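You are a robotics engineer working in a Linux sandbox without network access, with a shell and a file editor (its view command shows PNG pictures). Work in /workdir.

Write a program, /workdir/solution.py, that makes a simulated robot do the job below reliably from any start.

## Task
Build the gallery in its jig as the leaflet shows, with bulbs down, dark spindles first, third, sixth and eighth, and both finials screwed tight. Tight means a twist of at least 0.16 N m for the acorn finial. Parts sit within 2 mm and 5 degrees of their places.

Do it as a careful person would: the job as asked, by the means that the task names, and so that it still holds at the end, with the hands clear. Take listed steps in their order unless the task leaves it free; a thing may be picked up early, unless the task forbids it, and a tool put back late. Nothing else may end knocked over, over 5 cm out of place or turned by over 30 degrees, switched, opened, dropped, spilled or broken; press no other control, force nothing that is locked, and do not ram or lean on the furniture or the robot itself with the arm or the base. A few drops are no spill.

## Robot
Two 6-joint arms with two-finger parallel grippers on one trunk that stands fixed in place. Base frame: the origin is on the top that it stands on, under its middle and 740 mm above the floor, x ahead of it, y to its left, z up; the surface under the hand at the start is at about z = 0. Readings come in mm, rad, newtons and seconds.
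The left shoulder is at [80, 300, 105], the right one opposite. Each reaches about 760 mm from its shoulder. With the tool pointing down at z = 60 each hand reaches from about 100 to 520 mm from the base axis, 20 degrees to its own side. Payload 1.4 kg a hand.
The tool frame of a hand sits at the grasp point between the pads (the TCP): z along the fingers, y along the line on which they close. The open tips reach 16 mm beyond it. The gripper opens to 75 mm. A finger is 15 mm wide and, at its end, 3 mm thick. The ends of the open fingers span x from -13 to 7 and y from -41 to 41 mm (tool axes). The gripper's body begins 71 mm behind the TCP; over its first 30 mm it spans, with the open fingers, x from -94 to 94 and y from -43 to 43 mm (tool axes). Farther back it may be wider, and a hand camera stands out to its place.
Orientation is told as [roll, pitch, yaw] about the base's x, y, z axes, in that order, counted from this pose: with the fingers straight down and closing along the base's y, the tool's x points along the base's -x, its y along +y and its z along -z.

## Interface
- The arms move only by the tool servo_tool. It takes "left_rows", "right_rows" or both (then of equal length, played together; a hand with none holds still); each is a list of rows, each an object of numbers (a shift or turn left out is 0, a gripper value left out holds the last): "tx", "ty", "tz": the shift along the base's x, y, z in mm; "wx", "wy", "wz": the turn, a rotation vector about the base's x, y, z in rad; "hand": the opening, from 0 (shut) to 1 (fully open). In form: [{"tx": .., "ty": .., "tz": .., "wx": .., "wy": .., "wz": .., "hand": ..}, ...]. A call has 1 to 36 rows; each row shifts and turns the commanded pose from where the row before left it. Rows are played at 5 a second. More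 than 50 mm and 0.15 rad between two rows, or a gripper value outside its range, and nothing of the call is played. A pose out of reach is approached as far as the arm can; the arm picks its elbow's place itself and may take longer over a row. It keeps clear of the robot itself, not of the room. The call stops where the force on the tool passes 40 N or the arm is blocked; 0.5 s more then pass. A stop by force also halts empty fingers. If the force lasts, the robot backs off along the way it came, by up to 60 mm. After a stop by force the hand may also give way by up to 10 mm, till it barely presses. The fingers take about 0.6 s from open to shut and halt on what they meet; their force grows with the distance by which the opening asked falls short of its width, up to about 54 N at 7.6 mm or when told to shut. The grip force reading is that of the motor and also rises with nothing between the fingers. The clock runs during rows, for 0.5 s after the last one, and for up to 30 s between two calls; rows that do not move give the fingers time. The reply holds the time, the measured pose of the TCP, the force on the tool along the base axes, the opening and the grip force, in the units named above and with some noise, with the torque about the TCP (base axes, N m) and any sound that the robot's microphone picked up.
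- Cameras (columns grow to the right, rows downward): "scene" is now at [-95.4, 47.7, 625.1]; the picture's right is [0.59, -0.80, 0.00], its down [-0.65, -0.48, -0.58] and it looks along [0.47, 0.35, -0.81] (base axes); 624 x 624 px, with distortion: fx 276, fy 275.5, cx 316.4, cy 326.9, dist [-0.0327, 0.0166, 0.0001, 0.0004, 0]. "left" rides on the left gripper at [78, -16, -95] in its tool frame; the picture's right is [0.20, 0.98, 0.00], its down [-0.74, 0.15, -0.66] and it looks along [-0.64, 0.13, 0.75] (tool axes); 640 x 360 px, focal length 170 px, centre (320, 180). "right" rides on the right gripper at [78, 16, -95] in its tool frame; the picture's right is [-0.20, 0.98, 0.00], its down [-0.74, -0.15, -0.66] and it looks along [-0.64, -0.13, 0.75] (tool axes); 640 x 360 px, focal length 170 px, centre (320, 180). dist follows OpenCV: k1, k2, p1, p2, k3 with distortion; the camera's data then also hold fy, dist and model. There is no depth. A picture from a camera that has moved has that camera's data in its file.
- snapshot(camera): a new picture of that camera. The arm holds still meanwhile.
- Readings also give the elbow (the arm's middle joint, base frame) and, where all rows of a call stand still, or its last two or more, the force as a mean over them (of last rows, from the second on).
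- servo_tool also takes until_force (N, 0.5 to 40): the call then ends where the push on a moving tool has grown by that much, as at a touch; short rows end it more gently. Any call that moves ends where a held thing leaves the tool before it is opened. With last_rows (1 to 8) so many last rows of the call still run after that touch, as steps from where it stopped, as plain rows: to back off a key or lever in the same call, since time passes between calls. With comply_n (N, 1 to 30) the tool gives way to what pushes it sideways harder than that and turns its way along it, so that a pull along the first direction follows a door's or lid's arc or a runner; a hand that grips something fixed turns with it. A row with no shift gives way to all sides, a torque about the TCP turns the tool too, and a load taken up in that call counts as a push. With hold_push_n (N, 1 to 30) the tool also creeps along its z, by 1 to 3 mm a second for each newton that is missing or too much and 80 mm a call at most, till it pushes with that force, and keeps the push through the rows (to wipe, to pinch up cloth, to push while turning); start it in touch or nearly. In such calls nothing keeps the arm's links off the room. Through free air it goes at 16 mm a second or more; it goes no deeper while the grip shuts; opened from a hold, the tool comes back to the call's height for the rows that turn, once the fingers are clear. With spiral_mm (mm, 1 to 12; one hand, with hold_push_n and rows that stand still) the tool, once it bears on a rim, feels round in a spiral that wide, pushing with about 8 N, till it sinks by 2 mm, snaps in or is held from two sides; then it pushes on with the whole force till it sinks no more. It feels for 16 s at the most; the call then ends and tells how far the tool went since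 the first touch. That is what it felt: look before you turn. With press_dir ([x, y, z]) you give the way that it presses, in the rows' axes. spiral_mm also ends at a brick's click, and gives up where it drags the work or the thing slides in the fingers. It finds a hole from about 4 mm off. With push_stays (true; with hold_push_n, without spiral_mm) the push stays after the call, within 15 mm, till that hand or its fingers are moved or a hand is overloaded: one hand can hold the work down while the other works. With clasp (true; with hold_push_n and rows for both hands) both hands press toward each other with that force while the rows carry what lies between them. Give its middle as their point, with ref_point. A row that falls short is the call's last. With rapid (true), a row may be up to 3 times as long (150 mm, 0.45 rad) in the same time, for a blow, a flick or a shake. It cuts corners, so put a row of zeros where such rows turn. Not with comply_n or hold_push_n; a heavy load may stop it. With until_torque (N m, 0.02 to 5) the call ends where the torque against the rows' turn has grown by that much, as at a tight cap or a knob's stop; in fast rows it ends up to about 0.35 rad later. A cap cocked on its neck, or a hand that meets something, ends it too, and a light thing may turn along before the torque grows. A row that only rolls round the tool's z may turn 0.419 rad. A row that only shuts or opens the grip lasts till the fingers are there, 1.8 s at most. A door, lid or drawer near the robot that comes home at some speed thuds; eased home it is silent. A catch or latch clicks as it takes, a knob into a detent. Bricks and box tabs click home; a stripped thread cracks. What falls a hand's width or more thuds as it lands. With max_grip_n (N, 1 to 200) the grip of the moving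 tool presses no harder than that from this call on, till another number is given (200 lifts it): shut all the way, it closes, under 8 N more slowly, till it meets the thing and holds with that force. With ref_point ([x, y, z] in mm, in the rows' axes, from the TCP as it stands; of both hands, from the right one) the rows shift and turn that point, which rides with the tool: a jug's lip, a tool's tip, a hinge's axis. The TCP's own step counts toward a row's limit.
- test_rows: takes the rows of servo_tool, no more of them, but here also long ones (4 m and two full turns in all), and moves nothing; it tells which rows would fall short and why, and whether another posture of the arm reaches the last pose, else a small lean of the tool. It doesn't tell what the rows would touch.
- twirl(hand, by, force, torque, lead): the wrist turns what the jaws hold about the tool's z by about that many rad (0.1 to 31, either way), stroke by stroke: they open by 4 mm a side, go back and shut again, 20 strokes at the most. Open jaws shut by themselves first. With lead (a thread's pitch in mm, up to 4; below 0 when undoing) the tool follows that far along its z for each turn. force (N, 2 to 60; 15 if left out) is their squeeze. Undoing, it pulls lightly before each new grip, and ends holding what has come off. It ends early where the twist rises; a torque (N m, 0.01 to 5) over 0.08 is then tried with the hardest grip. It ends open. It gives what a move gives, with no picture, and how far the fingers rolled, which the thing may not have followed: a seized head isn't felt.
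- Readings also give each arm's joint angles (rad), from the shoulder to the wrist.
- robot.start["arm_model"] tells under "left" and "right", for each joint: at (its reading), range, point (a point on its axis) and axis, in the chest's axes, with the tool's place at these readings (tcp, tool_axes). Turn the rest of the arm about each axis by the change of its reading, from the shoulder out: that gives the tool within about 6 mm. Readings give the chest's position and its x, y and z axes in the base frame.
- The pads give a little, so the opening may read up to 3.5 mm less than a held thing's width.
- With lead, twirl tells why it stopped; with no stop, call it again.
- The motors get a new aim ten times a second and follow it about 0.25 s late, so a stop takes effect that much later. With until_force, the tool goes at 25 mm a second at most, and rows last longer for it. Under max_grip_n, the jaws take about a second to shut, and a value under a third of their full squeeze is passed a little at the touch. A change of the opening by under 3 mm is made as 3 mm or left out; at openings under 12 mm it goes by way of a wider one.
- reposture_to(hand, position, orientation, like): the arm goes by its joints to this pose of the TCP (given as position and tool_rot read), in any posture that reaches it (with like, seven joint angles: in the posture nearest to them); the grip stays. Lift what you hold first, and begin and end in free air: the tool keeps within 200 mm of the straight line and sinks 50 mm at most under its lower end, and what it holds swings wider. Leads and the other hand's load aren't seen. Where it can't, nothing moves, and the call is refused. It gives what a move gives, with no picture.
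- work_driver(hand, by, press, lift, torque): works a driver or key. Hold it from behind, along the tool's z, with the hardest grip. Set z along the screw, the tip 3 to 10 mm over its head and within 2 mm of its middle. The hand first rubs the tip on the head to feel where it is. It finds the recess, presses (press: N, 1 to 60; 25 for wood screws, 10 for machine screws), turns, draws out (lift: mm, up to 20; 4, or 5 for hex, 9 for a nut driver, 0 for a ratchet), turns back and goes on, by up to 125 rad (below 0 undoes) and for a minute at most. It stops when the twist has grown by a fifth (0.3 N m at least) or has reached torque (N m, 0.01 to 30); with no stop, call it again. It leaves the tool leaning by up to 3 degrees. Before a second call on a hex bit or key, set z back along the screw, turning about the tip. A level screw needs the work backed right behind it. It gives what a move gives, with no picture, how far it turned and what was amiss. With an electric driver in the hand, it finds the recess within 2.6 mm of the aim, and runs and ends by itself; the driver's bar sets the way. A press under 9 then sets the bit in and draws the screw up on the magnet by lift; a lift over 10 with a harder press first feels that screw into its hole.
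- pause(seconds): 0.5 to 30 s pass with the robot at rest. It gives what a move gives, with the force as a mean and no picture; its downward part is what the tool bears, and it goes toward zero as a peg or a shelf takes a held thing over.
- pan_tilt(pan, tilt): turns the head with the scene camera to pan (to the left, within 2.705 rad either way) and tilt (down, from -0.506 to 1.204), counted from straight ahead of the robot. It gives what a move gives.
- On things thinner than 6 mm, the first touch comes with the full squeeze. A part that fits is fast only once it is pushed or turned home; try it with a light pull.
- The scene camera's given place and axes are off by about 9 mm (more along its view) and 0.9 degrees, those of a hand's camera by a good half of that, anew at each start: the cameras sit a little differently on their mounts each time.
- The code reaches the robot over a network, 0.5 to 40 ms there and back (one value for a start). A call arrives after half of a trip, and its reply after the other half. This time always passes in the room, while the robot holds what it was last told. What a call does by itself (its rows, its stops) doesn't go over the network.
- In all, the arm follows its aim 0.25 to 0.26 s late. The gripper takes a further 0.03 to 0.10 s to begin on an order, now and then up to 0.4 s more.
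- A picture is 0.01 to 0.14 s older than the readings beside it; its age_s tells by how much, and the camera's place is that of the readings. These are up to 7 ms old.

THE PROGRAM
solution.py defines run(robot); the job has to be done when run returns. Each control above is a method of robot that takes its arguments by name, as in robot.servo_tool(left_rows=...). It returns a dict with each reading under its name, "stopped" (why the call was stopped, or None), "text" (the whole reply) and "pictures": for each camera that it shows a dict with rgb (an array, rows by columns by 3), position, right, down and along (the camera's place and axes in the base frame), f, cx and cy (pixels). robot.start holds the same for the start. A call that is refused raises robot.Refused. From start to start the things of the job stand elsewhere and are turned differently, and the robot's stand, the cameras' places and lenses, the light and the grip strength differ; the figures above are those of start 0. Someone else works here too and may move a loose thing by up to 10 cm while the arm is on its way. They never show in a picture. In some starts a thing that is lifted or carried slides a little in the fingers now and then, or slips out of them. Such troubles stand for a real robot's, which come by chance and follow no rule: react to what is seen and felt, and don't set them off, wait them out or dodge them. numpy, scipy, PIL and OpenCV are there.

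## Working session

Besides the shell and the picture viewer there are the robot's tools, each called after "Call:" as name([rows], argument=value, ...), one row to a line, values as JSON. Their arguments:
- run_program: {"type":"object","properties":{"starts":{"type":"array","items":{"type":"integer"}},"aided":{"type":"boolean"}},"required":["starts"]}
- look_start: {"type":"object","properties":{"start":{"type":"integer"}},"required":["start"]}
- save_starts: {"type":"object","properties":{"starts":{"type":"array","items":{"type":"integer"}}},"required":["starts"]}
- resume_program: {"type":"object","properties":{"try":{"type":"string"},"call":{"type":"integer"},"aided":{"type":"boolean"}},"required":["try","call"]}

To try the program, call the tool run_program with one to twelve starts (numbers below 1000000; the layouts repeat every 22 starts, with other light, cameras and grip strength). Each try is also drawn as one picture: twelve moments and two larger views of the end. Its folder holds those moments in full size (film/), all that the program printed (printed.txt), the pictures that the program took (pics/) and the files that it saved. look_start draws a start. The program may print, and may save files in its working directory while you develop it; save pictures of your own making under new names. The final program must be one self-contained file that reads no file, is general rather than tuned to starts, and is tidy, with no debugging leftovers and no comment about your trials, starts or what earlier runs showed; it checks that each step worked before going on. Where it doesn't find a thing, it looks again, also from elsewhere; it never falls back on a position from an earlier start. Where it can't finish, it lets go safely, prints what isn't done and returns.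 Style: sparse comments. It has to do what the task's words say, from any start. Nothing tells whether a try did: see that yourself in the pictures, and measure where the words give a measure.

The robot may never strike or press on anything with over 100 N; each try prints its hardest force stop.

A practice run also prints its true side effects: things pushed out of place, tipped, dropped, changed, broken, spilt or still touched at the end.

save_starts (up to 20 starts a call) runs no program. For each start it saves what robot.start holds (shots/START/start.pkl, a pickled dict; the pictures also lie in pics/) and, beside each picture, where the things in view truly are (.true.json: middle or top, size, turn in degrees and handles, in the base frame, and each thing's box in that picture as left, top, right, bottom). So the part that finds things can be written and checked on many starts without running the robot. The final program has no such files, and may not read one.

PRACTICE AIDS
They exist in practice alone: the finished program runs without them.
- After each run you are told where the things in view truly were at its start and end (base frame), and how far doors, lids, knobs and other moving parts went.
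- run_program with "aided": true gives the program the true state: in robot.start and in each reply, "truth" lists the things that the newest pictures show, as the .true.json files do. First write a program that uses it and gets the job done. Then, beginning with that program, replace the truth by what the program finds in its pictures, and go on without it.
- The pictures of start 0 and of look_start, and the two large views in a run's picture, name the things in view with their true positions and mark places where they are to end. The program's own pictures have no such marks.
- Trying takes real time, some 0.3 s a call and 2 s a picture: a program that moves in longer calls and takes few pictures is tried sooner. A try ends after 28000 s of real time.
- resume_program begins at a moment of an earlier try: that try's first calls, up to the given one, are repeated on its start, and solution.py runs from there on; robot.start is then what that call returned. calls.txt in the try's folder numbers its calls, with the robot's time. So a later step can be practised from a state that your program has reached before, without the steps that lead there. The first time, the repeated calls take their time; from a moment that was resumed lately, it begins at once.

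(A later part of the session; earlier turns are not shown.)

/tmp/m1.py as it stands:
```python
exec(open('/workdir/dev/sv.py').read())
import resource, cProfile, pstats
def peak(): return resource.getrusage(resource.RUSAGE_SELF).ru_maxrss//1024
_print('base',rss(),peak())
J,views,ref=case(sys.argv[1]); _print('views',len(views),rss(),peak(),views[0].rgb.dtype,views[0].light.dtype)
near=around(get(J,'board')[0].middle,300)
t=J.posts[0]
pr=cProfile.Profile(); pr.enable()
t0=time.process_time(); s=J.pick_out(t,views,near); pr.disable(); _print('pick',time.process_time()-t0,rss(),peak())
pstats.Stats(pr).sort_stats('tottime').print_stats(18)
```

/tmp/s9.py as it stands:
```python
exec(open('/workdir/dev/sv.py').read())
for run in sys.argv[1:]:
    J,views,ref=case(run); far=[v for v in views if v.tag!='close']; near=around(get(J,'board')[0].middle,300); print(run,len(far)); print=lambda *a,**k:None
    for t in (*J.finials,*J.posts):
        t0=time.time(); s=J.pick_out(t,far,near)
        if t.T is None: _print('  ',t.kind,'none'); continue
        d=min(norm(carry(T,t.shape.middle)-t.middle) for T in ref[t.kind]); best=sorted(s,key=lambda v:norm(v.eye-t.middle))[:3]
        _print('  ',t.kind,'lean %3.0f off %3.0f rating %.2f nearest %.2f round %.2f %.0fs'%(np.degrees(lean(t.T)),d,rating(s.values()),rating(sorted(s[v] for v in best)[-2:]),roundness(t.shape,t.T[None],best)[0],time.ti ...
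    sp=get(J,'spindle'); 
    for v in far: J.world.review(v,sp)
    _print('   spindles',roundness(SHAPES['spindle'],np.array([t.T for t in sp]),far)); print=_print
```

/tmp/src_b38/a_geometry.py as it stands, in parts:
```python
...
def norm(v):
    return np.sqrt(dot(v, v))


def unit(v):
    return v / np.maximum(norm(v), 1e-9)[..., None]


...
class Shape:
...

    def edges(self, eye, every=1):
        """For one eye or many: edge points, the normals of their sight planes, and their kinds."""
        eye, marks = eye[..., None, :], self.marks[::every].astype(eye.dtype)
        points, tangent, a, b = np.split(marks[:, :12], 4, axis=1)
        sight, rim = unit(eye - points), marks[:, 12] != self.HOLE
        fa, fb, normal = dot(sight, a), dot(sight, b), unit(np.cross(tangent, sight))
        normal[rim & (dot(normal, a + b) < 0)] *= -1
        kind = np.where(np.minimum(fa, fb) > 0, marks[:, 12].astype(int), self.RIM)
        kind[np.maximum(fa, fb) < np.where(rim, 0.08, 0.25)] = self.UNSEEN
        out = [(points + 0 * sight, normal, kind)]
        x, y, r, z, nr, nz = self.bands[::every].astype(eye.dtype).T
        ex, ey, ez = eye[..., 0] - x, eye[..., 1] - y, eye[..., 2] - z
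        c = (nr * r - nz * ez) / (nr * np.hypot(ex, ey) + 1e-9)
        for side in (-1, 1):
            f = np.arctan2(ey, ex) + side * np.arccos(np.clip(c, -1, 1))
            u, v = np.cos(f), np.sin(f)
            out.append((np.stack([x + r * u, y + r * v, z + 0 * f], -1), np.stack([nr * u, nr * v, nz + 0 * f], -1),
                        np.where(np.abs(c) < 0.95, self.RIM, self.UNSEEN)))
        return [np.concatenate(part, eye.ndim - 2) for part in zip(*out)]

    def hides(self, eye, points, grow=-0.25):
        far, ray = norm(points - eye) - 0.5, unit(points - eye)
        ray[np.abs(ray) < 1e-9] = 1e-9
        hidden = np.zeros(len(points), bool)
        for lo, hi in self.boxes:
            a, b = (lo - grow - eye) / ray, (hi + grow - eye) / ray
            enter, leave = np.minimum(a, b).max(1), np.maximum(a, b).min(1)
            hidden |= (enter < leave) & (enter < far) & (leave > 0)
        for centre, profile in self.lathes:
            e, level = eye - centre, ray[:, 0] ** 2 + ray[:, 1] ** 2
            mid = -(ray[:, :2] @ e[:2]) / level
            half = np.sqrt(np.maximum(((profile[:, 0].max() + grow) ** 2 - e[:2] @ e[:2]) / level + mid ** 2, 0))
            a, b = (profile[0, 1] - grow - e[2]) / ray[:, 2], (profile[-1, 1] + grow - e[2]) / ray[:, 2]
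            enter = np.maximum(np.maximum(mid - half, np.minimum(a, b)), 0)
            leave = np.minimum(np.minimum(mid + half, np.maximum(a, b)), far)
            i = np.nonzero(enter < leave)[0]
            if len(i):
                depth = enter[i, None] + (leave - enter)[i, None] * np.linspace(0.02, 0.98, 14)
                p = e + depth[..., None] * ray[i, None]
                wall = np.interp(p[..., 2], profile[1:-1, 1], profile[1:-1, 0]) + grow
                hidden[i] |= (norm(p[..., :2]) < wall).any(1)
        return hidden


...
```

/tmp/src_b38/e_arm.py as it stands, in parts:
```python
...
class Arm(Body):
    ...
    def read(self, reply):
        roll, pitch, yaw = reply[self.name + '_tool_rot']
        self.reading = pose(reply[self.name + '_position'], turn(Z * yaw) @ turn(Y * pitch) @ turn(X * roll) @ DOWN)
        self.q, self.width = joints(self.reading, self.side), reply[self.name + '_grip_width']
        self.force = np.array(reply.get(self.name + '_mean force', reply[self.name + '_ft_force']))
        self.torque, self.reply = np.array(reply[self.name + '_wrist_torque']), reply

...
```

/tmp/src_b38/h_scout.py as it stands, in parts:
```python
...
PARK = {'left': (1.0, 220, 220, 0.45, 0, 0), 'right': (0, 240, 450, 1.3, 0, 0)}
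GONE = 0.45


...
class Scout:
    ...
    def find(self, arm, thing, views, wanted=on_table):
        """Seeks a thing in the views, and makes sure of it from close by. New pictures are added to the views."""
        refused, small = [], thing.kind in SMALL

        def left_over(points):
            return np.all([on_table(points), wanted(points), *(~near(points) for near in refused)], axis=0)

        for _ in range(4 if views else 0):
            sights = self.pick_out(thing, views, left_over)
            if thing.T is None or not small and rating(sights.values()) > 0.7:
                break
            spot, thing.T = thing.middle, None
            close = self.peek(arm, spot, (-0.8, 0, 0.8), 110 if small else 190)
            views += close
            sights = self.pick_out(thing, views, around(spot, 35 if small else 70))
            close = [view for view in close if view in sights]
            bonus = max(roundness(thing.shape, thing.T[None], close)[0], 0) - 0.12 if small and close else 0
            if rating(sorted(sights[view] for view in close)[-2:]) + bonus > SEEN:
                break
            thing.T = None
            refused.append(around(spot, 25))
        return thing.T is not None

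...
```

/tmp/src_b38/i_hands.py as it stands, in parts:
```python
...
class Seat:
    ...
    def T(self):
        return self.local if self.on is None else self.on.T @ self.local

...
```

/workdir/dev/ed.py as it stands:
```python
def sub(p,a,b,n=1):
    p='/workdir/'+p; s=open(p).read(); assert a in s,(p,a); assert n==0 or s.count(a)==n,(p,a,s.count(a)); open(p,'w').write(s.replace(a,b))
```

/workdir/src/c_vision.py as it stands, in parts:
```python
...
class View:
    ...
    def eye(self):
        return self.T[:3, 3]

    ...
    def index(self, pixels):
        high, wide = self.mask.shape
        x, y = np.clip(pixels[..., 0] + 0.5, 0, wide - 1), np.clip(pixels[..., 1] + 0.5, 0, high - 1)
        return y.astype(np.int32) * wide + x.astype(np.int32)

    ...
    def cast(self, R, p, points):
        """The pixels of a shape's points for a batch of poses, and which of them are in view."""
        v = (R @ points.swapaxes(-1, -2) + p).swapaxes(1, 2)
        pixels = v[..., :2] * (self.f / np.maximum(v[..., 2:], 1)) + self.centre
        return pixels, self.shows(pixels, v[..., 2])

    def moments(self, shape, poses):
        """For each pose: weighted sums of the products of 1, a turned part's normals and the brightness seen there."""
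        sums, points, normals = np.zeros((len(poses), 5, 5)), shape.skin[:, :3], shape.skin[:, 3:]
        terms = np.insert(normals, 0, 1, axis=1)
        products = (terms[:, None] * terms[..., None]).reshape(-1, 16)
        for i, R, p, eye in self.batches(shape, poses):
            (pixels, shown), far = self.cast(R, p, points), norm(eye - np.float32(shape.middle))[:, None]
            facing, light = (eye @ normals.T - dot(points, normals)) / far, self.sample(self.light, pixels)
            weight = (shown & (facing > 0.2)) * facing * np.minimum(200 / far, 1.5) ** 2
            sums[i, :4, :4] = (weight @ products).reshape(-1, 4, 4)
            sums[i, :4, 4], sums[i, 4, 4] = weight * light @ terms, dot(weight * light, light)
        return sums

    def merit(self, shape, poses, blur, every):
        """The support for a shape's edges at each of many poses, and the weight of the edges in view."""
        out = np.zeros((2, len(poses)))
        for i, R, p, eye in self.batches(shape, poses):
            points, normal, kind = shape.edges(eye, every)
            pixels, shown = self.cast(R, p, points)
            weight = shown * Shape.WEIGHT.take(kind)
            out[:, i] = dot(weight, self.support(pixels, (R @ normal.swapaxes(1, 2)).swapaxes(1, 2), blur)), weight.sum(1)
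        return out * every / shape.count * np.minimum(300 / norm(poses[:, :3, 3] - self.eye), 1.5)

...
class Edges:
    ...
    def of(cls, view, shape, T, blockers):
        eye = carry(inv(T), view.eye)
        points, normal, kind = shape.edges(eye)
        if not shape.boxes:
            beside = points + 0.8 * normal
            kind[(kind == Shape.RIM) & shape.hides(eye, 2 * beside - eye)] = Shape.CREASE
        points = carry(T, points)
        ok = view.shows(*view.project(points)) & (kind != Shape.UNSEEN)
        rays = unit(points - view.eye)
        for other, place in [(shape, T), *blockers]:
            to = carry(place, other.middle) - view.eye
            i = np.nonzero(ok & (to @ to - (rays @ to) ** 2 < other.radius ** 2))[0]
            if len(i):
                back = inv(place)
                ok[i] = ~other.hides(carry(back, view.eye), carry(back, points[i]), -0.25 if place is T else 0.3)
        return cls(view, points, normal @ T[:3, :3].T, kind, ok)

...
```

```bash
cd /workdir && cat > /tmp/e2.py <<'EOF'
exec(open('/workdir/dev/ed.py').read())
P='src/a_geometry.py'
s=open('/workdir/'+P).read()
a=s.index("    def edges(self, eye"); b=s.index("    def hides(self")
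new='''    def edges(self, eye, every=1):
        """For one eye or many: edge points and the normals of their sight planes, both as columns, and their kinds."""
        marks, bands = self.marks[::every].astype(eye.dtype), self.bands[::every].astype(eye.dtype)
        points, tangent, a, b = np.split(marks[:, :12], 4, axis=1)
        sight, rim = eye[..., None] - points.T.copy(), marks[:, 12] != self.HOLE
        x, y, z = np.moveaxis(sight / np.sqrt((sight * sight).sum(-2, keepdims=True)), -2, 0)
        fa, fb, outside = (x * u + y * v + z * w for u, v, w in (a.T, b.T, np.cross(a + b, tangent).T))
        (u, v, w), sign = tangent.T, np.copysign(1, outside * rim + ~rim)
        kind = np.where(np.minimum(fa, fb) > 0, marks[:, 12].astype(int), self.RIM)
        kind[np.maximum(fa, fb) < np.where(rim, 0.08, 0.25)] = self.UNSEEN
        out = [(points.T + 0 * sight, np.stack([v * z - w * y, w * x - u * z, u * y - v * x], -2) * sign[..., None, :], kind)]
        x, y, r, z, nr, nz = bands.T
        ex, ey, ez = eye[..., :1] - x, eye[..., 1:2] - y, eye[..., 2:] - z
        far = np.sqrt(ex * ex + ey * ey) + 1e-6
        c = np.clip((nr * r - nz * ez) / (nr * far), -1, 1)
        for s in (-np.sqrt(1 - c * c), np.sqrt(1 - c * c)):
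            u, v = (ex * c - ey * s) / far, (ey * c + ex * s) / far
            out.append((np.stack([x + r * u, y + r * v, z + 0 * u], -2), np.stack([nr * u, nr * v, nz + 0 * u], -2),
                        np.where(np.abs(c) < 0.95, self.RIM, self.UNSEEN)))
        return [np.concatenate(part, -1) for part in zip(*out)]

'''
open('/workdir/'+P,'w').write(s[:a]+new+s[b:])
P='src/c_vision.py'
sub(P,"""        points, normal, kind = shape.edges(eye)
""","""        points, normal, kind = (part.T for part in shape.edges(eye))
""")
sub(P,"beside = points + 0.8 * normal","beside = points + 0.8 * unit(normal)")
sub(P,'''"""The pixels of a shape's points for a batch of poses, and which of them are in view."""
        v = (R @ points.swapaxes(-1, -2) + p).swapaxes(1, 2)''','''"""The pixels of a shape's points, given as columns, for a batch of poses, and which of them are in view."""
        v = (R @ points + p).swapaxes(1, 2)''')
sub(P,"self.cast(R, p, points), norm(eye","self.cast(R, p, points.T), norm(eye")
sub(P,"(R @ normal.swapaxes(1, 2)).swapaxes(1, 2)","(R @ normal).swapaxes(1, 2)")
EOF
python /tmp/e2.py && python /tmp/m1.py 037_start111 2>&1 | cut -c1-150 | head -24; OPENBLAS_NUM_THREADS=1 python /tmp/m1.py 037_start111 2>&1 | cut -c1-150 | head -4; grep -n "\.edges(" src/*.py dev/devlib.py dev/mock.py dev/exp_base.py
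```

```text
base 59 59
views 19 163 163 uint8 float32
PICK post [274. 747.  39.] axis [ 0.   -0.01  1.  ] lean 0 rating 0.73 95 70 69 63 73 75 15.6s
pick 15.578390913 194 228
         1096861 function calls (1096249 primitive calls) in 10.390 seconds

   Ordered by: internal time
   List reduced from 615 to 18 due to restriction <18>

   ncalls  tottime  percall  cumtime  percall filename:lineno(function)
     1602    1.623    0.001    2.513    0.002 <string>:154(edges)
     3396    1.235    0.000    1.953    0.001 <string>:482(cast)
     2303    0.683    0.000    0.683    0.000 {remap}
     1190    0.632    0.001    0.632    0.001 {GaussianBlur}
      456    0.551    0.001    2.932    0.006 <string>:488(moments)
     7189    0.488    0.000    0.488    0.000 {method 'take' of 'numpy.ndarray' objects}
     6408    0.440    0.000    0.440    0.000 <string>:160(<genexpr>)
    11832    0.379    0.000    0.379    0.000 {method 'reduce' of 'numpy.ufunc' objects}
     5764    0.357    0.000    0.606    0.000 <string>:403(index)
      119    0.225    0.002    0.869    0.007 <string>:450(lines)
     4023    0.223    0.000    0.609    0.000 <string>:472(batches)
      357    0.209    0.001    0.327    0.001 <string>:452(<genexpr>)
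      171    0.204    0.001    4.649    0.027 <string>:501(merit)
     1582    0.195    0.000    1.878    0.001 <string>:468(support)
base 59 58
views 19 163 163 uint8 float32
PICK post [274. 747.  39.] axis [ 0.   -0.01  1.  ] lean 0 rating 0.73 95 70 69 63 73 75 11.1s
pick 11.096676503000001 212 226
src/c_vision.py:139:            points, normal, kind = shape.edges(eye, every)
src/c_vision.py:174:        points, normal, kind = (part.T for part in shape.edges(eye))
```

```bash
cd /workdir && cat > /tmp/e3.py <<'EOF'
exec(open('/workdir/dev/ed.py').read())
P='src/h_scout.py'
sub(P,"            views += close\n","            views[OLD_VIEWS:] = close\n")
sub(P,"GONE = 0.45\n","GONE, OLD_VIEWS = 0.45, 13\n")
sub(P,'''and makes sure of it from close by. New pictures are added to the views."""''','''and makes sure of it from close by. The newest pictures join the views."""''')
EOF
python /tmp/e3.py; ls /tmp/set/*.pk | wc -l; export OPENBLAS_NUM_THREADS=1; L=$(ls /tmp/set/*.pk | xargs -n1 basename | sed 's/.pk//'); A=$(echo "$L" | head -6); B=$(echo "$L" | tail -n +7); (python /tmp/s9.py $A > /tmp/a.txt 2>&1 &  python /tmp/s9.py $B > /tmp/b.txt 2>&1; wait); cat /tmp/a.txt /tmp/b.txt | grep -v PICK
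```

```text
12
029_start46 13
   finial lean 110 off   2 rating 0.94 nearest 0.92 round 0.35 8s
   finial lean   0 off   4 rating 0.95 nearest 0.92 round 0.35 9s
   post lean   0 off   2 rating 0.80 nearest 0.78 round 0.64 10s
   post lean  90 off   1 rating 0.70 nearest 0.79 round 0.52 9s
   spindles [-0.1   0.06 -0.15 -0.01 -0.02 -0.05 -0.08 -0.13]
029_start51 13
   finial lean 110 off   3 rating 0.86 nearest 0.85 round 0.26 9s
   finial lean 109 off   3 rating 0.76 nearest 0.93 round 0.13 9s
   post lean   0 off   2 rating 0.89 nearest 0.87 round 0.57 9s
   post lean  89 off   3 rating 0.72 nearest 0.72 round 0.69 9s
   spindles [ 0.2   0.19 -0.18  0.14 -0.25 -0.12 -0.12  0.18]
030_start45 13
   finial lean   0 off   1 rating 0.93 nearest 0.91 round 0.38 9s
   finial lean   1 off   1 rating 0.94 nearest 0.91 round 0.39 9s
   post lean   0 off   1 rating 0.89 nearest 0.87 round 0.66 9s
   post lean  89 off   1 rating 0.74 nearest 0.75 round 0.47 8s
   spindles [-0.25  0.12 -0.2   0.08  0.18  0.05 -0.02  0.18]
030_start48 13
   finial lean   0 off   0 rating 0.92 nearest 0.90 round 0.37 9s
   finial lean   1 off   1 rating 0.92 nearest 0.92 round 0.38 9s
   post lean   0 off   1 rating 0.87 nearest 0.88 round 0.65 9s
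   post lean  90 off   0 rating 0.63 nearest 0.78 round 0.68 8s
   spindles [-0.27  0.13 -0.23  0.12  0.09  0.05 -0.05  0.19]
033_start54 13
   finial lean   0 off   0 rating 0.96 nearest 0.91 round 0.55 8s
   finial lean   0 off   1 rating 0.96 nearest 0.91 round 0.34 7s
   post lean   0 off   0 rating 0.92 nearest 0.87 round 0.63 8s
   post lean  90 off   0 rating 0.70 nearest 0.79 round 0.74 8s
   spindles [-0.29  0.18 -0.24  0.13  0.13  0.12  0.04  0.32]
034_start62 13
   finial lean   0 off   1 rating 0.94 nearest 0.92 round 0.27 9s
   finial lean   0 off   2 rating 0.94 nearest 0.93 round 0.38 9s
   post lean   0 off   2 rating 0.90 nearest 0.91 round 0.60 10s
   post lean  90 off   0 rating 0.73 nearest 0.80 round 0.58 9s
   spindles [ 0.19  0.18 -0.22  0.18 -0.19  0.1  -0.19  0.1 ]
036_start106 13
   finial lean   1 off   1 rating 0.93 nearest 0.90 round 0.37 8s
   finial lean   0 off   2 rating 0.90 nearest 0.87 round 0.32 8s
   post lean   0 off   2 rating 0.86 nearest 0.92 round 0.59 9s
   post lean  90 off   0 rating 0.64 nearest 0.75 round 0.51 9s
   spindles [ 0.21  0.26 -0.18  0.07 -0.22 -0.11 -0.18  0.05]
037_start111 19
   finial lean   0 off   2 rating 0.85 nearest 0.79 round 0.49 11s
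   finial lean   0 off   1 rating 0.89 nearest 0.92 round 0.38 10s
   post lean   1 off   1 rating 0.74 nearest 0.72 round 0.55 9s
   post lean  90 off   3 rating 0.59 nearest 0.66 round 0.46 9s
   spindles [-0.29  0.12 -0.25  0.14  0.13  0.08 -0.05  0.19]
037_start112 13
   finial lean 111 off   2 rating 0.88 nearest 0.85 round 0.25 9s
   finial lean   0 off   5 rating 0.92 nearest 0.86 round 0.29 8s
   post lean   0 off   2 rating 0.79 nearest 0.81 round 0.63 10s
   post lean  90 off   1 rating 0.61 nearest 0.67 round 0.56 9s
   spindles [-0.02 -0.24 -0.18 -0.04 -0.06 -0.04 -0.1  -0.14]
037_start114 13
   finial lean   1 off   1 rating 0.85 nearest 0.89 round 0.33 8s
   finial lean   0 off   1 rating 0.84 nearest 0.90 round 0.30 9s
   post lean   0 off   1 rating 0.83 nearest 0.88 round 0.58 9s
   post lean  89 off   0 rating 0.56 nearest 0.74 round 0.66 8s
   spindles [-0.3   0.08 -0.26  0.06  0.16  0.09 -0.06  0.22]
037_start117 13
   finial lean 110 off   3 rating 0.86 nearest 0.79 round 0.27 8s
   finial lean 110 off   3 rating 0.79 nearest 0.92 round 0.12 7s
   post lean   0 off   1 rating 0.86 nearest 0.87 round 0.61 7s
   post lean  89 off   3 rating 0.68 nearest 0.70 round 0.72 7s
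   spindles [ 0.23  0.33 -0.12  0.16 -0.27  0.15 -0.19  0.17]
037_start120 13
   finial lean   1 off   1 rating 0.92 nearest 0.90 round 0.31 9s
   finial lean   1 off   1 rating 0.85 nearest 0.90 round 0.48 9s
   post lean   0 off   1 rating 0.84 nearest 0.89 round 0.56 9s
   post lean  90 off   2 rating 0.44 nearest 0.43 round 0.71 7s
   spindles [-0.31  0.05 -0.23  0.07  0.12  0.05 -0.09  0.14]
```

```bash
cd /workdir && grep -n -B14 -A8 "PICK post \[ 36" runs/038_start221/log.txt | cut -c1-170 | head -60; grep PICK runs/038_start200/log.txt; grep -h "PICK post" runs/038_start{120,205}/log.txt
```

```text
177-LETGO post left 0.2 [0.54 0.52 0.01] match 0.93
178-CHECKPOINT end post 2 call 345 t 581
179-PLAN post [341. 820.  11.] lean 89 left tilt -60 cost 3.3 z [-0.01  0.51 -0.86] yz 0.00 STOP [ 35. 609.   0.] [0. 0. 1.] 3.4s
180-  look 70 [349] t592 [-0.3  0.3  0.1  0.3  0.1  0.8] po91 fi71 bo81 
181-  look 71 [351] t593 [-0.2  0.4 -0.6 -0.3  0.3  1.4] po88 fi91 bo42 
182-  look 72 [359] t607 [-0.1 -0.5 -0.9  5.   2.8  0.5] ji72 fo79 to94 po79 *po92 st79 sp69 sp98 sp83 sp93 sp80 sp92 sp98 sp97 le17 bo88 [ 0.9  0.1  0.6 -1.2  3.7 -2.1]
183-    press [361] to z 56.6 miss [ 0.1 -0.5  1.3 -2.6 -0.1 -6.1] F [ 2. -2.  2.] w 21.0
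184-    press [362] to z 59.1 miss [ 0.2 -0.8 -1.  -2.3 -0.3 -4.4] F [-3.  1. -0.] w 21.0
185-  look 73 [365] t614 [-0.4 -0.1 -0.4  2.   1.6  2. ] ji64 fo83 to96 po82 po83 fi99 st90 sp71 sp93 sp81 sp96 sp80 sp90 sp84 sp96 le76 bo87 
186-LETGO post left -0.5 lost match 0.83
187-  look 74 [367] t620 [ 0.3 -0.8  0.6 -0.1  0.9  2.2] ji80 fo90 to85 po89 sp86 sp95 sp82 sp94 sp83 le94 bo89 
188-  look 75 [369] t623 [ 0.2 -0.4  0.3 -0.2  0.  -0.9] to94 fi99 fi98 bo71 
189-  look 76 [371] t625 [ 0.1  0.   0.1  0.8 -0.5 -0.9] to93 bo81 
190-  look 77 [373] t627 [-0.2  0.1 -0.1  0.2  0.7  0.9] to91 bo55 
191:PICK post [ 36. 609.  30.] axis [-0.   -0.01  1.  ] lean 0 rating 0.83 86 85 81 85 11.6s
192-  look 78 [375] t642 [-0.1 -0.2  0.1 -0.8  1.8 -2.2] ji67 to95 po81 fi98 le94 bo88 
193-  look 79 [377] t645 [ 0.1  0.2  0.2  1.7 -1.1 -0.2] to88 fi98 fi100 bo88 
194-  look 80 [379] t648 [-0.2  0.2  0.1  0.8  0.4  1.4] bo80 
195:PICK post [ 36. 609.  30.] axis [-0.   -0.01  1.  ] lean 0 rating 0.85 86 84 84 86 87 87 88 14.9s
196-PLAN post [ 36. 609.  30.] lean 0 left tilt 20 cost 0.2 z [ 0.02  0.35 -0.94] yz -0.00 direct 0.2s
197-  look 81 [382] t668 [-0.1  0.5  0.1  0.6  1.9  0.5] to62 po79 fi95 fi89 bo88 
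198-  look 82 [384] t670 [-0.1  0.2 -0.1 -0.1  0.3  0.9] to73 po82 bo91 
199-  look 83 [393] t684 [ 0.3 -0.5 -0.6  0.3  1.8 -1.3] ji94 fo80 *po80 st97 sp90 sp98 sp81 le95 [ 0.3  0.5 -0.3 -3.2 14.9  1.2]
200-  look 84 [395] t686 [ 0.3 -0.6 -0.1  0.6 -0.9 -2.5] ji90 fo79 *po69 st97 sp86 sp92 sp90 le95 [ 0.1  0.1  0.   0.2  3.  -0.1]
201-  also 84 [395] t686 [ 0.3 -0.6 -0.1  0.6 -1.  -2.5] ji90 fo79 *po69 st97 sp86 sp90 sp90 le95 [ 0. -0.  0.  0. -0. -0.]
202-  also 84 [395] t686 [ 0.3 -0.6 -0.1  0.6 -1.  -2.5] ji90 fo79 *po69 st97 sp86 sp90 sp90 le95 [ 0. -0.  0.  0. -0.  0.]
203-  also 84 [395] t686 [ 0.3 -0.6 -0.1  0.6 -1.  -2.5] ji90 fo79 *po71 st97 sp86 sp90 sp90 le95 [ 0. -0.  0. -0. -0. -0.]
PICK leaflet [643.  78. 133.] axis [ 0. -1.  0.] lean 0 rating 0.82 70 87 82 98 88 67 90 6.7s
PICK foot rail [381. 298.  62.] axis [ 1.   -0.01 -0.  ] lean 0 rating 0.93 98 96 92 90 98 96 7.3s
PICK top rail [381. 374.  17.] axis [ 1.   -0.01  0.  ] lean 0 rating 0.86 82 93 88 86 93 84 6.1s
PICK board [380. 393.   5.] axis [ 1.   -0.01 -0.  ] lean 0 rating 0.94 98 88 92 93 100 100 100 100 7.0s
PICK finial [537. 427.  25.] axis [-0. -0.  1.] lean 0 rating 0.94 97 93 98 95 97 17.5s
PICK finial [536. 428.  25.] axis [-0.01  0.    1.  ] lean 0 rating 0.93 96 90 98 95 97 98 92 91 19.0s
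PICK finial [581. 515.  12.] axis [ 0.85 -0.42 -0.33] lean 109 rating 0.90 97 94 95 90 82 91 93 97 85 21.2s
PICK finial [581. 515.  12.] axis [ 0.85 -0.42 -0.33] lean 109 rating 0.90 97 94 95 90 82 91 93 97 87 95 92 79 25.4s
PICK post [172. 456.  30.] axis [ 0. -0.  1.] lean 0 rating 0.82 87 91 56 28.3s
PICK post [172. 456.  30.] axis [ 0. -0.  1.] lean 0 rating 0.79 87 90 62 69 83 82 14.6s
PICK post [297. 754.  39.] axis [-0.   -0.01  1.  ] lean 0 rating 0.77 92 68 91 45 71 70 60 83 89 25.0s
PICK post [297. 754.  39.] axis [-0.   -0.01  1.  ] lean 0 rating 0.81 92 70 91 55 69 69 64 84 88 88 90 91 56.1s
PICK post [230. 788.  39.] axis [ 0.   -0.01  1.  ] lean 1 rating 0.84 92 92 94 61 95 80 94 72 87 94 23.5s
PICK post [230. 788.  39.] axis [ 0. -0.  1.] lean 0 rating 0.85 92 92 94 59 93 84 94 71 87 95 78 93 92 53.2s
```

```bash
cd /workdir && cat src/i_hands.py
```

```text
# ---------------------------------------------------------------- taking and fitting

HOVER, FLEX = 14, 0.8


class Seat:
    """A place on a thing or on the table. What is put there first meets it by entry higher up, at the touch points."""

    def __init__(self, on, local, entry=0.0, touch=(0,)):
        self.on, self.local, self.entry, self.touch = on, local, entry, np.outer(touch, X)

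    @property
    def T(self):
        return self.local if self.on is None else self.on.T @ self.local

    def over(self, arm, S, height, aside=0.0):
        """The tool's pose that has the held thing, turned by S, so high over this seat."""
        T = shifted(self.T @ S, Z * height + aside)
        return arm.eased(T @ inv(arm.held.T), T[:3, 3])

    def misfit(self, thing):
        """How far a thing is beside and above this seat, and by how much it leans."""
        here = inv(self.T) @ thing.place
        points = carry(here, self.touch * np.sign(here[0, 0])) - self.touch
        return norm(points[:, :2]).max(), points[:, 2].max(), lean(here)

    def holds(self, thing):
        known = thing.T is not None and (self.on is None or self.on.T is not None)
        return known and thing.arm is None and (np.abs(self.misfit(thing)) < (3.5, 2.5, 0.08)).all()


def rise_over(thing, H):
    """How far the fingers have to rise from the grasp H to clear the thing."""
    near = carry(thing.place, thing.shape.cloud)
    near = near[norm((near - H[:3, 3])[:, :2]) < 50]
    return (near[:, 2].max() - carry(H, FINGER_TIP)[:, 2].min() + 8) / approach(H)[2]


def to_take(arm, room, thing, grip):
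    """The cost of taking a thing with this grip, and the symmetry that goes with it. None where it can't be done."""
    poses = thing.T @ SYMMETRIES[thing.kind] @ grip.T
    rise = max(rise_over(thing, poses[poses[:, 2, 2].argmin()]), thing.sunk + HOVER)
    found = stance_for(arm, room, poses, grip.width + WIDE, (0, min(rise / 2, 15), rise))
    return found and (found[0], SYMMETRIES[thing.kind][found[1]])


def to_fit(arm, room, kind, seat, grasp, width):
    """The same for putting a thing into a seat."""
    top = seat.entry + HOVER
    found = stance_for(arm, room, seat.T @ TURNS[kind] @ grasp, width + AJAR, (0, 15, top / 2, top), seat.T[:3, 3] + Z * seat.entry)
    return found and (found[0], TURNS[kind][found[1]])


def cheapest(options, count=1):
    return dict(sorted(options.items(), key=lambda item: item[1][0])[:count])


class Hands(Scout):
    """Takes things and puts them into their seats."""

    def takes(self, thing, ways, stand_in=None):
        """Those of the ways (arm, grip) in which a thing can be taken, with the cost added."""
        rooms = {arm: self.room(arm, thing, more=[stand_in or thing]) for arm in self.arms}
        found = {(arm, grip): to_take(arm, rooms[arm], stand_in or thing, grip) for arm, grip in ways}
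        return {way: (ways[way][0] + take[0], take[1]) for way, take in found.items() if take}

    def fits(self, thing, seat, ways):
        rooms = {arm: self.room(arm, thing) for arm in self.arms}
        found = {(arm, grip): to_fit(arm, rooms[arm], thing.kind, seat, grip.T, grip.width) for arm, grip in ways}
        return {way: (ways[way][0] + fit[0], ways[way][1]) for way, fit in found.items() if fit}

    def stops(self, thing):
        """Free places where a thing can be put down for a while."""
        known, kind = self.known(thing), thing.kind
        room, spots, ring = self.room(self.active, thing), [], spokes(12)
        for arm, bearing, radius in product(self.arms, np.arange(-1.2, 1.7, 0.15), (260, 310, 360, 410)):
            spot = base_of(arm.side) + turn(Z * bearing * arm.side)[:, 0] * radius
            patch = spot + np.vstack([ring * 25, ring * 50])
            heights = level(known, patch)
            if np.ptp(heights) == 0 and heights[0] < JIG_TOP and on_table(spot + ring * 90).all():
                spot[2] = heights[0]
                free = min(room.clearance(spot + ring * r + Z * r * 0.6, 0, r * 0.55) / r for r in (12, 30, 60, 100, 150))
                spots.append((abs(radius - 330) / 400 + norm(spot - thing.middle) / 1500 - 4 * free, spot))
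        chosen = []
        for _, spot in sorted(spots, key=lambda s: s[0]):
            if len(chosen) < 5 and all(norm(spot - other) > 90 for other in chosen):
                chosen.append(spot)
        rests = [(rest, 12 if lean(rest) > 0.8 else 1) for rest in RESTS[kind][kind == 'spindle':2]] if kind in SMALL else [(pose(), 12)]
        seats = [Seat(None, flat(*spot, 2 * np.pi * k / count) @ rest) for spot in chosen for rest, count in rests for k in range(count)]
        if kind == 'spindle':
            seats += [seat for stand in known if stand.kind == 'stand' for seat in rack(stand)]
        return [seat for seat in seats if room.clearance(carry(shifted(seat.T, Z * (seat.entry + 6)), thing.shape.cloud)) > 4]

    def plan(self, thing, seat, tried):
        """Arm, grip, symmetry and where to go: to the seat, or else to a stop where the thing can be taken anew."""
        def price(arm, grip):
            shunned = sum(2 * np.exp(-3 * abs(grip.tilt - g.tilt)) for a, g in tried[1:] if a is arm)
            return grip.cost + 1.5 * (arm is not self.active) + shunned

        ways = {way: (price(*way), None) for way in product(self.arms, GRIPS[thing.kind])}
        for limit in (1.5, np.inf):
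            takes = self.takes(thing, {way: known for way, known in ways.items() if known[0] < limit})
            options = [(cost, *way, S, seat) for way, (cost, S) in self.fits(thing, seat, takes).items()]
            if any(option[0] < 4 for option in options):
                break
        if takes and not any(option[0] < 10 for option in options):
            takes, onward = cheapest(takes, 10), cheapest(self.fits(thing, seat, ways), 24)
            for stop in self.stops(thing):
                for way, (cost, S) in cheapest(self.fits(thing, stop, takes)).items():
                    stand_in = Thing(thing.kind)
                    stand_in.T = stop.T
                    rest = min([again for again, _ in self.takes(thing, onward, stand_in).values()], default=50)
                    options.append((0.5 * cost + rest + 3, *way, S, stop))
        if not options:
            raise Trouble(f'there is no grasp for the {thing.kind}')
        return min(options, key=lambda option: option[0])[1:]

    def confirm(self, arm, thing):
        """Looks whether a thing is still where it is believed to be."""
        base = thing.base
        if base is thing and thing.kind not in LEVELS:
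            self.world.loosen(thing, doubt(1.5, 0, 0, 0.005))
        self.look(arm)
        if base.kind in LEVELS and not self.shown(base):
            self.trace(base)
            raise Trouble(f'the {base.kind} had been moved')
        if thing.kind in GRIPS and arm.held is None and thing.match < GONE:
            here, width = arm.tool, arm.width
            if not self.verify(arm, thing):
                raise Trouble(f'the {thing.kind} is not where it was')
            self.travel(arm, here, width)

    def verify(self, arm, thing):
        """Looks at a thing from up to three sides. One that is not there counts as lost."""
        sights = []
        for aside in (0, -0.9, 0.9):
            if self.peek(arm, thing.middle, [aside], 110 if thing.kind in SMALL else 190):
                sights.append((thing.match, thing.share))
                if thing.match > 0.7:
                    return True
        if rating(sights) < GONE and sum(share for _, share in sights) > 0.2:
            thing.lose()
        return thing.T is not None

    def take(self, arm, thing, grip, S):
        def over(height):
            H = thing.T @ S @ grip.T
            H = shifted(H, approach(H) * height)
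            return arm.eased(H, H[:3, 3])

        rise = rise_over(thing, over(0))
        headroom = carry(thing.T, thing.shape.cloud)[:, 2].max() + 25 - over(rise)[2, 3]
        if headroom > 30:
            self.travel(arm, arm.true(raised(arm.aim(over(rise)), arm.side, headroom))[0], grip.width + WIDE)
            self.confirm(arm, thing)
        self.travel(arm, over(rise), grip.width + WIDE)
        self.confirm(arm, thing)
        if norm(gap(arm.tool, over(rise))[:3]) > 2.5:
            arm.go(over(rise))
        arm.steer(over(4), step=10)
        self.confirm(arm, thing)
        arm.settle(over(0))
        ideal, before, lift = inv(grip.T), arm.tool, max(thing.sunk + HOVER, 20)
        arm.grip(0)
        if not grip.feels(arm.width):
            arm.grip(grip.width + WIDE)
            arm.go(over(rise))
            self.verify(arm, thing)
            raise Trouble(f'the fingers have missed the {thing.kind}')
        T = nudged(ideal, gap(ideal, inv(before) @ thing.T @ S) * [1, 0, 1, 0, 1, 0])
        self.world.put(thing, T, np.diag(np.array([0.7, 0.4, 0.6, 0.01, 0.012, 0.01]) ** 2), arm=arm)
        arm.held, arm.hold, thing.sunk = thing, grip, 0
        H = shifted(arm.tool, Z * lift)
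        arm.go(arm.eased(H, H[:3, 3]), step=8)

    def slacken(self, thing, slide, pivot):
        """Allows for a held thing having slid downward and pivoted between the pads."""
        M, down = lever(thing.T[:3, 3] - Z * 9), thing.arm.tool[2, :3] * [1, 0, 1]
        cov = np.diag(np.array([0.1 + slide / 6, 0.03, 0.1 + slide / 6, 0.002, 0.003 + pivot, 0.002]) ** 2)
        cov[:3, :3] += np.outer(down, down) * slide ** 2
        self.world.loosen(thing, M @ cov @ M.T)

    def regard(self, arm):
        """Looks at the thing in the hand. Returns whether it has shifted there."""
        world, thing, view = self.world, arm.held, arm.snapshot()
        before, trials = world.remember(), []
        for slide, pivot, handicap in ((0, 0, 0), (4, 0, 0.13), (0, 0.15, 0.16), (8, 0.3, 0.2)):
            if not trials or max(trial[0] for trial in trials) < 0.75:
                world.recall(before)
                self.slacken(thing, slide, pivot)
                self.study(view)
                trials.append((thing.match - handicap, handicap > 0, world.remember()))
        _, shifted_in_hand, memory = max(trials, key=lambda trial: trial[0])
        world.recall(memory)
        return shifted_in_hand

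    def fit(self, arm, seat):
        """Brings the held thing to a seat, feels it in, presses it home and lets go."""
        thing, grip, bias = arm.held, arm.hold, 0.0

        def over(height, aside=0.0):
            return seat.over(arm, S, height + bias, aside)

        def height():
            return carry(thing.place, thing.shape.middle)[2] - carry(seat.T, thing.shape.middle)[2] - bias

        def press(to, aside):
            """Goes down to a height; where it lags, it pushes harder and makes up for the wrist's give."""
            T, push = over(to, aside), arm.allowance
            for _ in range(3):
                arm.go(nudged(T, push), step=2.5)
                if height() < max(to + 1.4, 1) or arm.force[2] > 7:
                    break
                push = push + gap(arm.tool, T) * [1, 1, 0, 1, 1, 1] - [0, 0, 2.5, 0, 0, 0]
            return height() - to

        for _ in range(3):
            found = to_fit(arm, self.room(arm), thing.kind, seat, inv(thing.T), grip.width)
            if not found:
                raise Trouble(f'the {thing.kind} is held badly')
            S = found[1]
            self.travel(arm, over(seat.entry + HOVER))
            if not self.regard(arm):
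                break
        if seat.on is not None and not self.shown(seat.on.base):
            self.confirm(arm, seat.on)
        if 0 < seat.entry < 5:
            # So shallow an entry can only be told from a touch on the rim beside it.
            aside = unit(arm.tool[:3, 1] * [1, 1, 0]) * 6.5
            arm.steer(over(seat.entry + 4.5, aside), step=5)
            bias = np.clip(press(seat.entry - 4, aside) - 4 + FLEX, -2, 4)
            arm.go(over(seat.entry + 8, aside), step=5)
        aside = np.zeros(3)
        for attempt in range(12 if seat.entry else 0):
            aside = spiral(attempt - 1) * 0.55
            arm.steer(over(seat.entry + 4.5, aside), step=5)
            self.regard(arm)
            for above in (3, 2, 1.8, 1.7, 1.6, 1.5):
                arm.steer(over(seat.entry + above, aside))
                beside = carry(thing.place, seat.touch) - carry(seat.T @ S, seat.touch) - aside
                if above < 3 and norm(beside[:, :2]).max() < 0.6:
                    break
            if press(seat.entry - 4, aside) < 1.4:
                break
            self.slacken(thing, max(abs(height() + FLEX - seat.entry) - 1, 0), 0.02 * (thing.kind != 'finial'))
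            arm.go(over(seat.entry + 8, aside), step=5)
        else:
            if seat.entry:
                arm.go(over(seat.entry + HOVER), step=5)
                raise Trouble(f'the {thing.kind} does not go in')
            arm.steer(over(3), step=5)
        snags, home = 0, -3.5 if seat.entry else -1.5
        while snags < 2 + seat.entry / 8:
            goal = max(height() - 6, home)
            short = press(goal, aside)
            if (goal == home or snags) and height() < 1 + min(snags, 3):
                break
            if short > 2.5:
                snags += 1
                press(height() + 2, aside)
                self.slacken(thing, 0, 0.03)
                self.regard(arm)
                aside = spiral(snags - 1) * 0.5
        left = height()
        press(max(left + 1.5, -0.5), aside)
        self.let_go(arm, seat, S, left)

    def let_go(self, arm, seat, S, left):
        thing, H = arm.held, arm.tool
        H, arm.held = shifted(H, approach(H) * rise_over(thing, H)), None
        tilt, yaw = (0.02, 1e-4) if thing.kind in SMALL else (0.004, 0.004)
        cov = doubt(0.5, 1.5 + max(left, 0) / 2, tilt, yaw) if seat.entry else resting(thing.shape, seat.T, 2)
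        self.world.put(thing, seat.T @ S, cov, on=seat.on)
        thing.sunk = seat.entry
        arm.grip(arm.hold.width + AJAR)
        arm.go(arm.eased(H, H[:3, 3]), step=10)
        self.look(arm)
        if not seat.entry:
            thing.lose()
        elif not (thing.match > SEEN and seat.holds(thing)):
            self.verify(arm, thing)

    def set_down(self, arm):
        """Puts the held thing down at the best stop to which there is a way."""
        thing, room = arm.held, self.room(arm)
        fits = {stop: to_fit(arm, room, thing.kind, stop, inv(thing.T), arm.hold.width) for stop in self.stops(thing)}
        for stop, (_, S) in cheapest({stop: (fit[0] + 3 * lean(stop.T), fit[1]) for stop, fit in fits.items() if fit}, 12).items():
            if self.try_travel(arm, stop.over(arm, S, stop.entry + HOVER)):
                return self.fit(arm, stop)
        raise Trouble(f'there is no place to put the {thing.kind} down')

    def install(self, thing, seat):
        """Brings a thing into its seat, in as many goes as it takes."""
        setbacks, tried = [], []
        for _ in range(20):
            if seat.holds(thing):
                return
            try:
                if thing.T is None:
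                    self.locate(thing)
                elif thing.arm is None:
                    arm, grip, S, target = self.plan(thing, seat, tried)
                    tried.append((arm, grip))
                    self.use(arm)
                    self.take(arm, thing, grip, S)
                    self.fit(arm, target)
                elif len(setbacks) % 2:
                    self.fit(thing.arm, seat)
                else:
                    self.set_down(thing.arm)
            except Trouble as trouble:
                setbacks.append(str(trouble))
                if setbacks.count(str(trouble)) > 5:
                    raise
                print(f'Trying again: {trouble}.')
        raise Trouble(f'the {thing.kind} does not get into its place')


def spiral(k):
    return turn(Z * k * 2.4)[:, 0] * np.sqrt(k + 1) * (k > 0)


def rack(stand):
    return [Seat(stand, flat(x, y, RACK_TOP - TENON), TENON) for x, y in RACK_HOLES]
```

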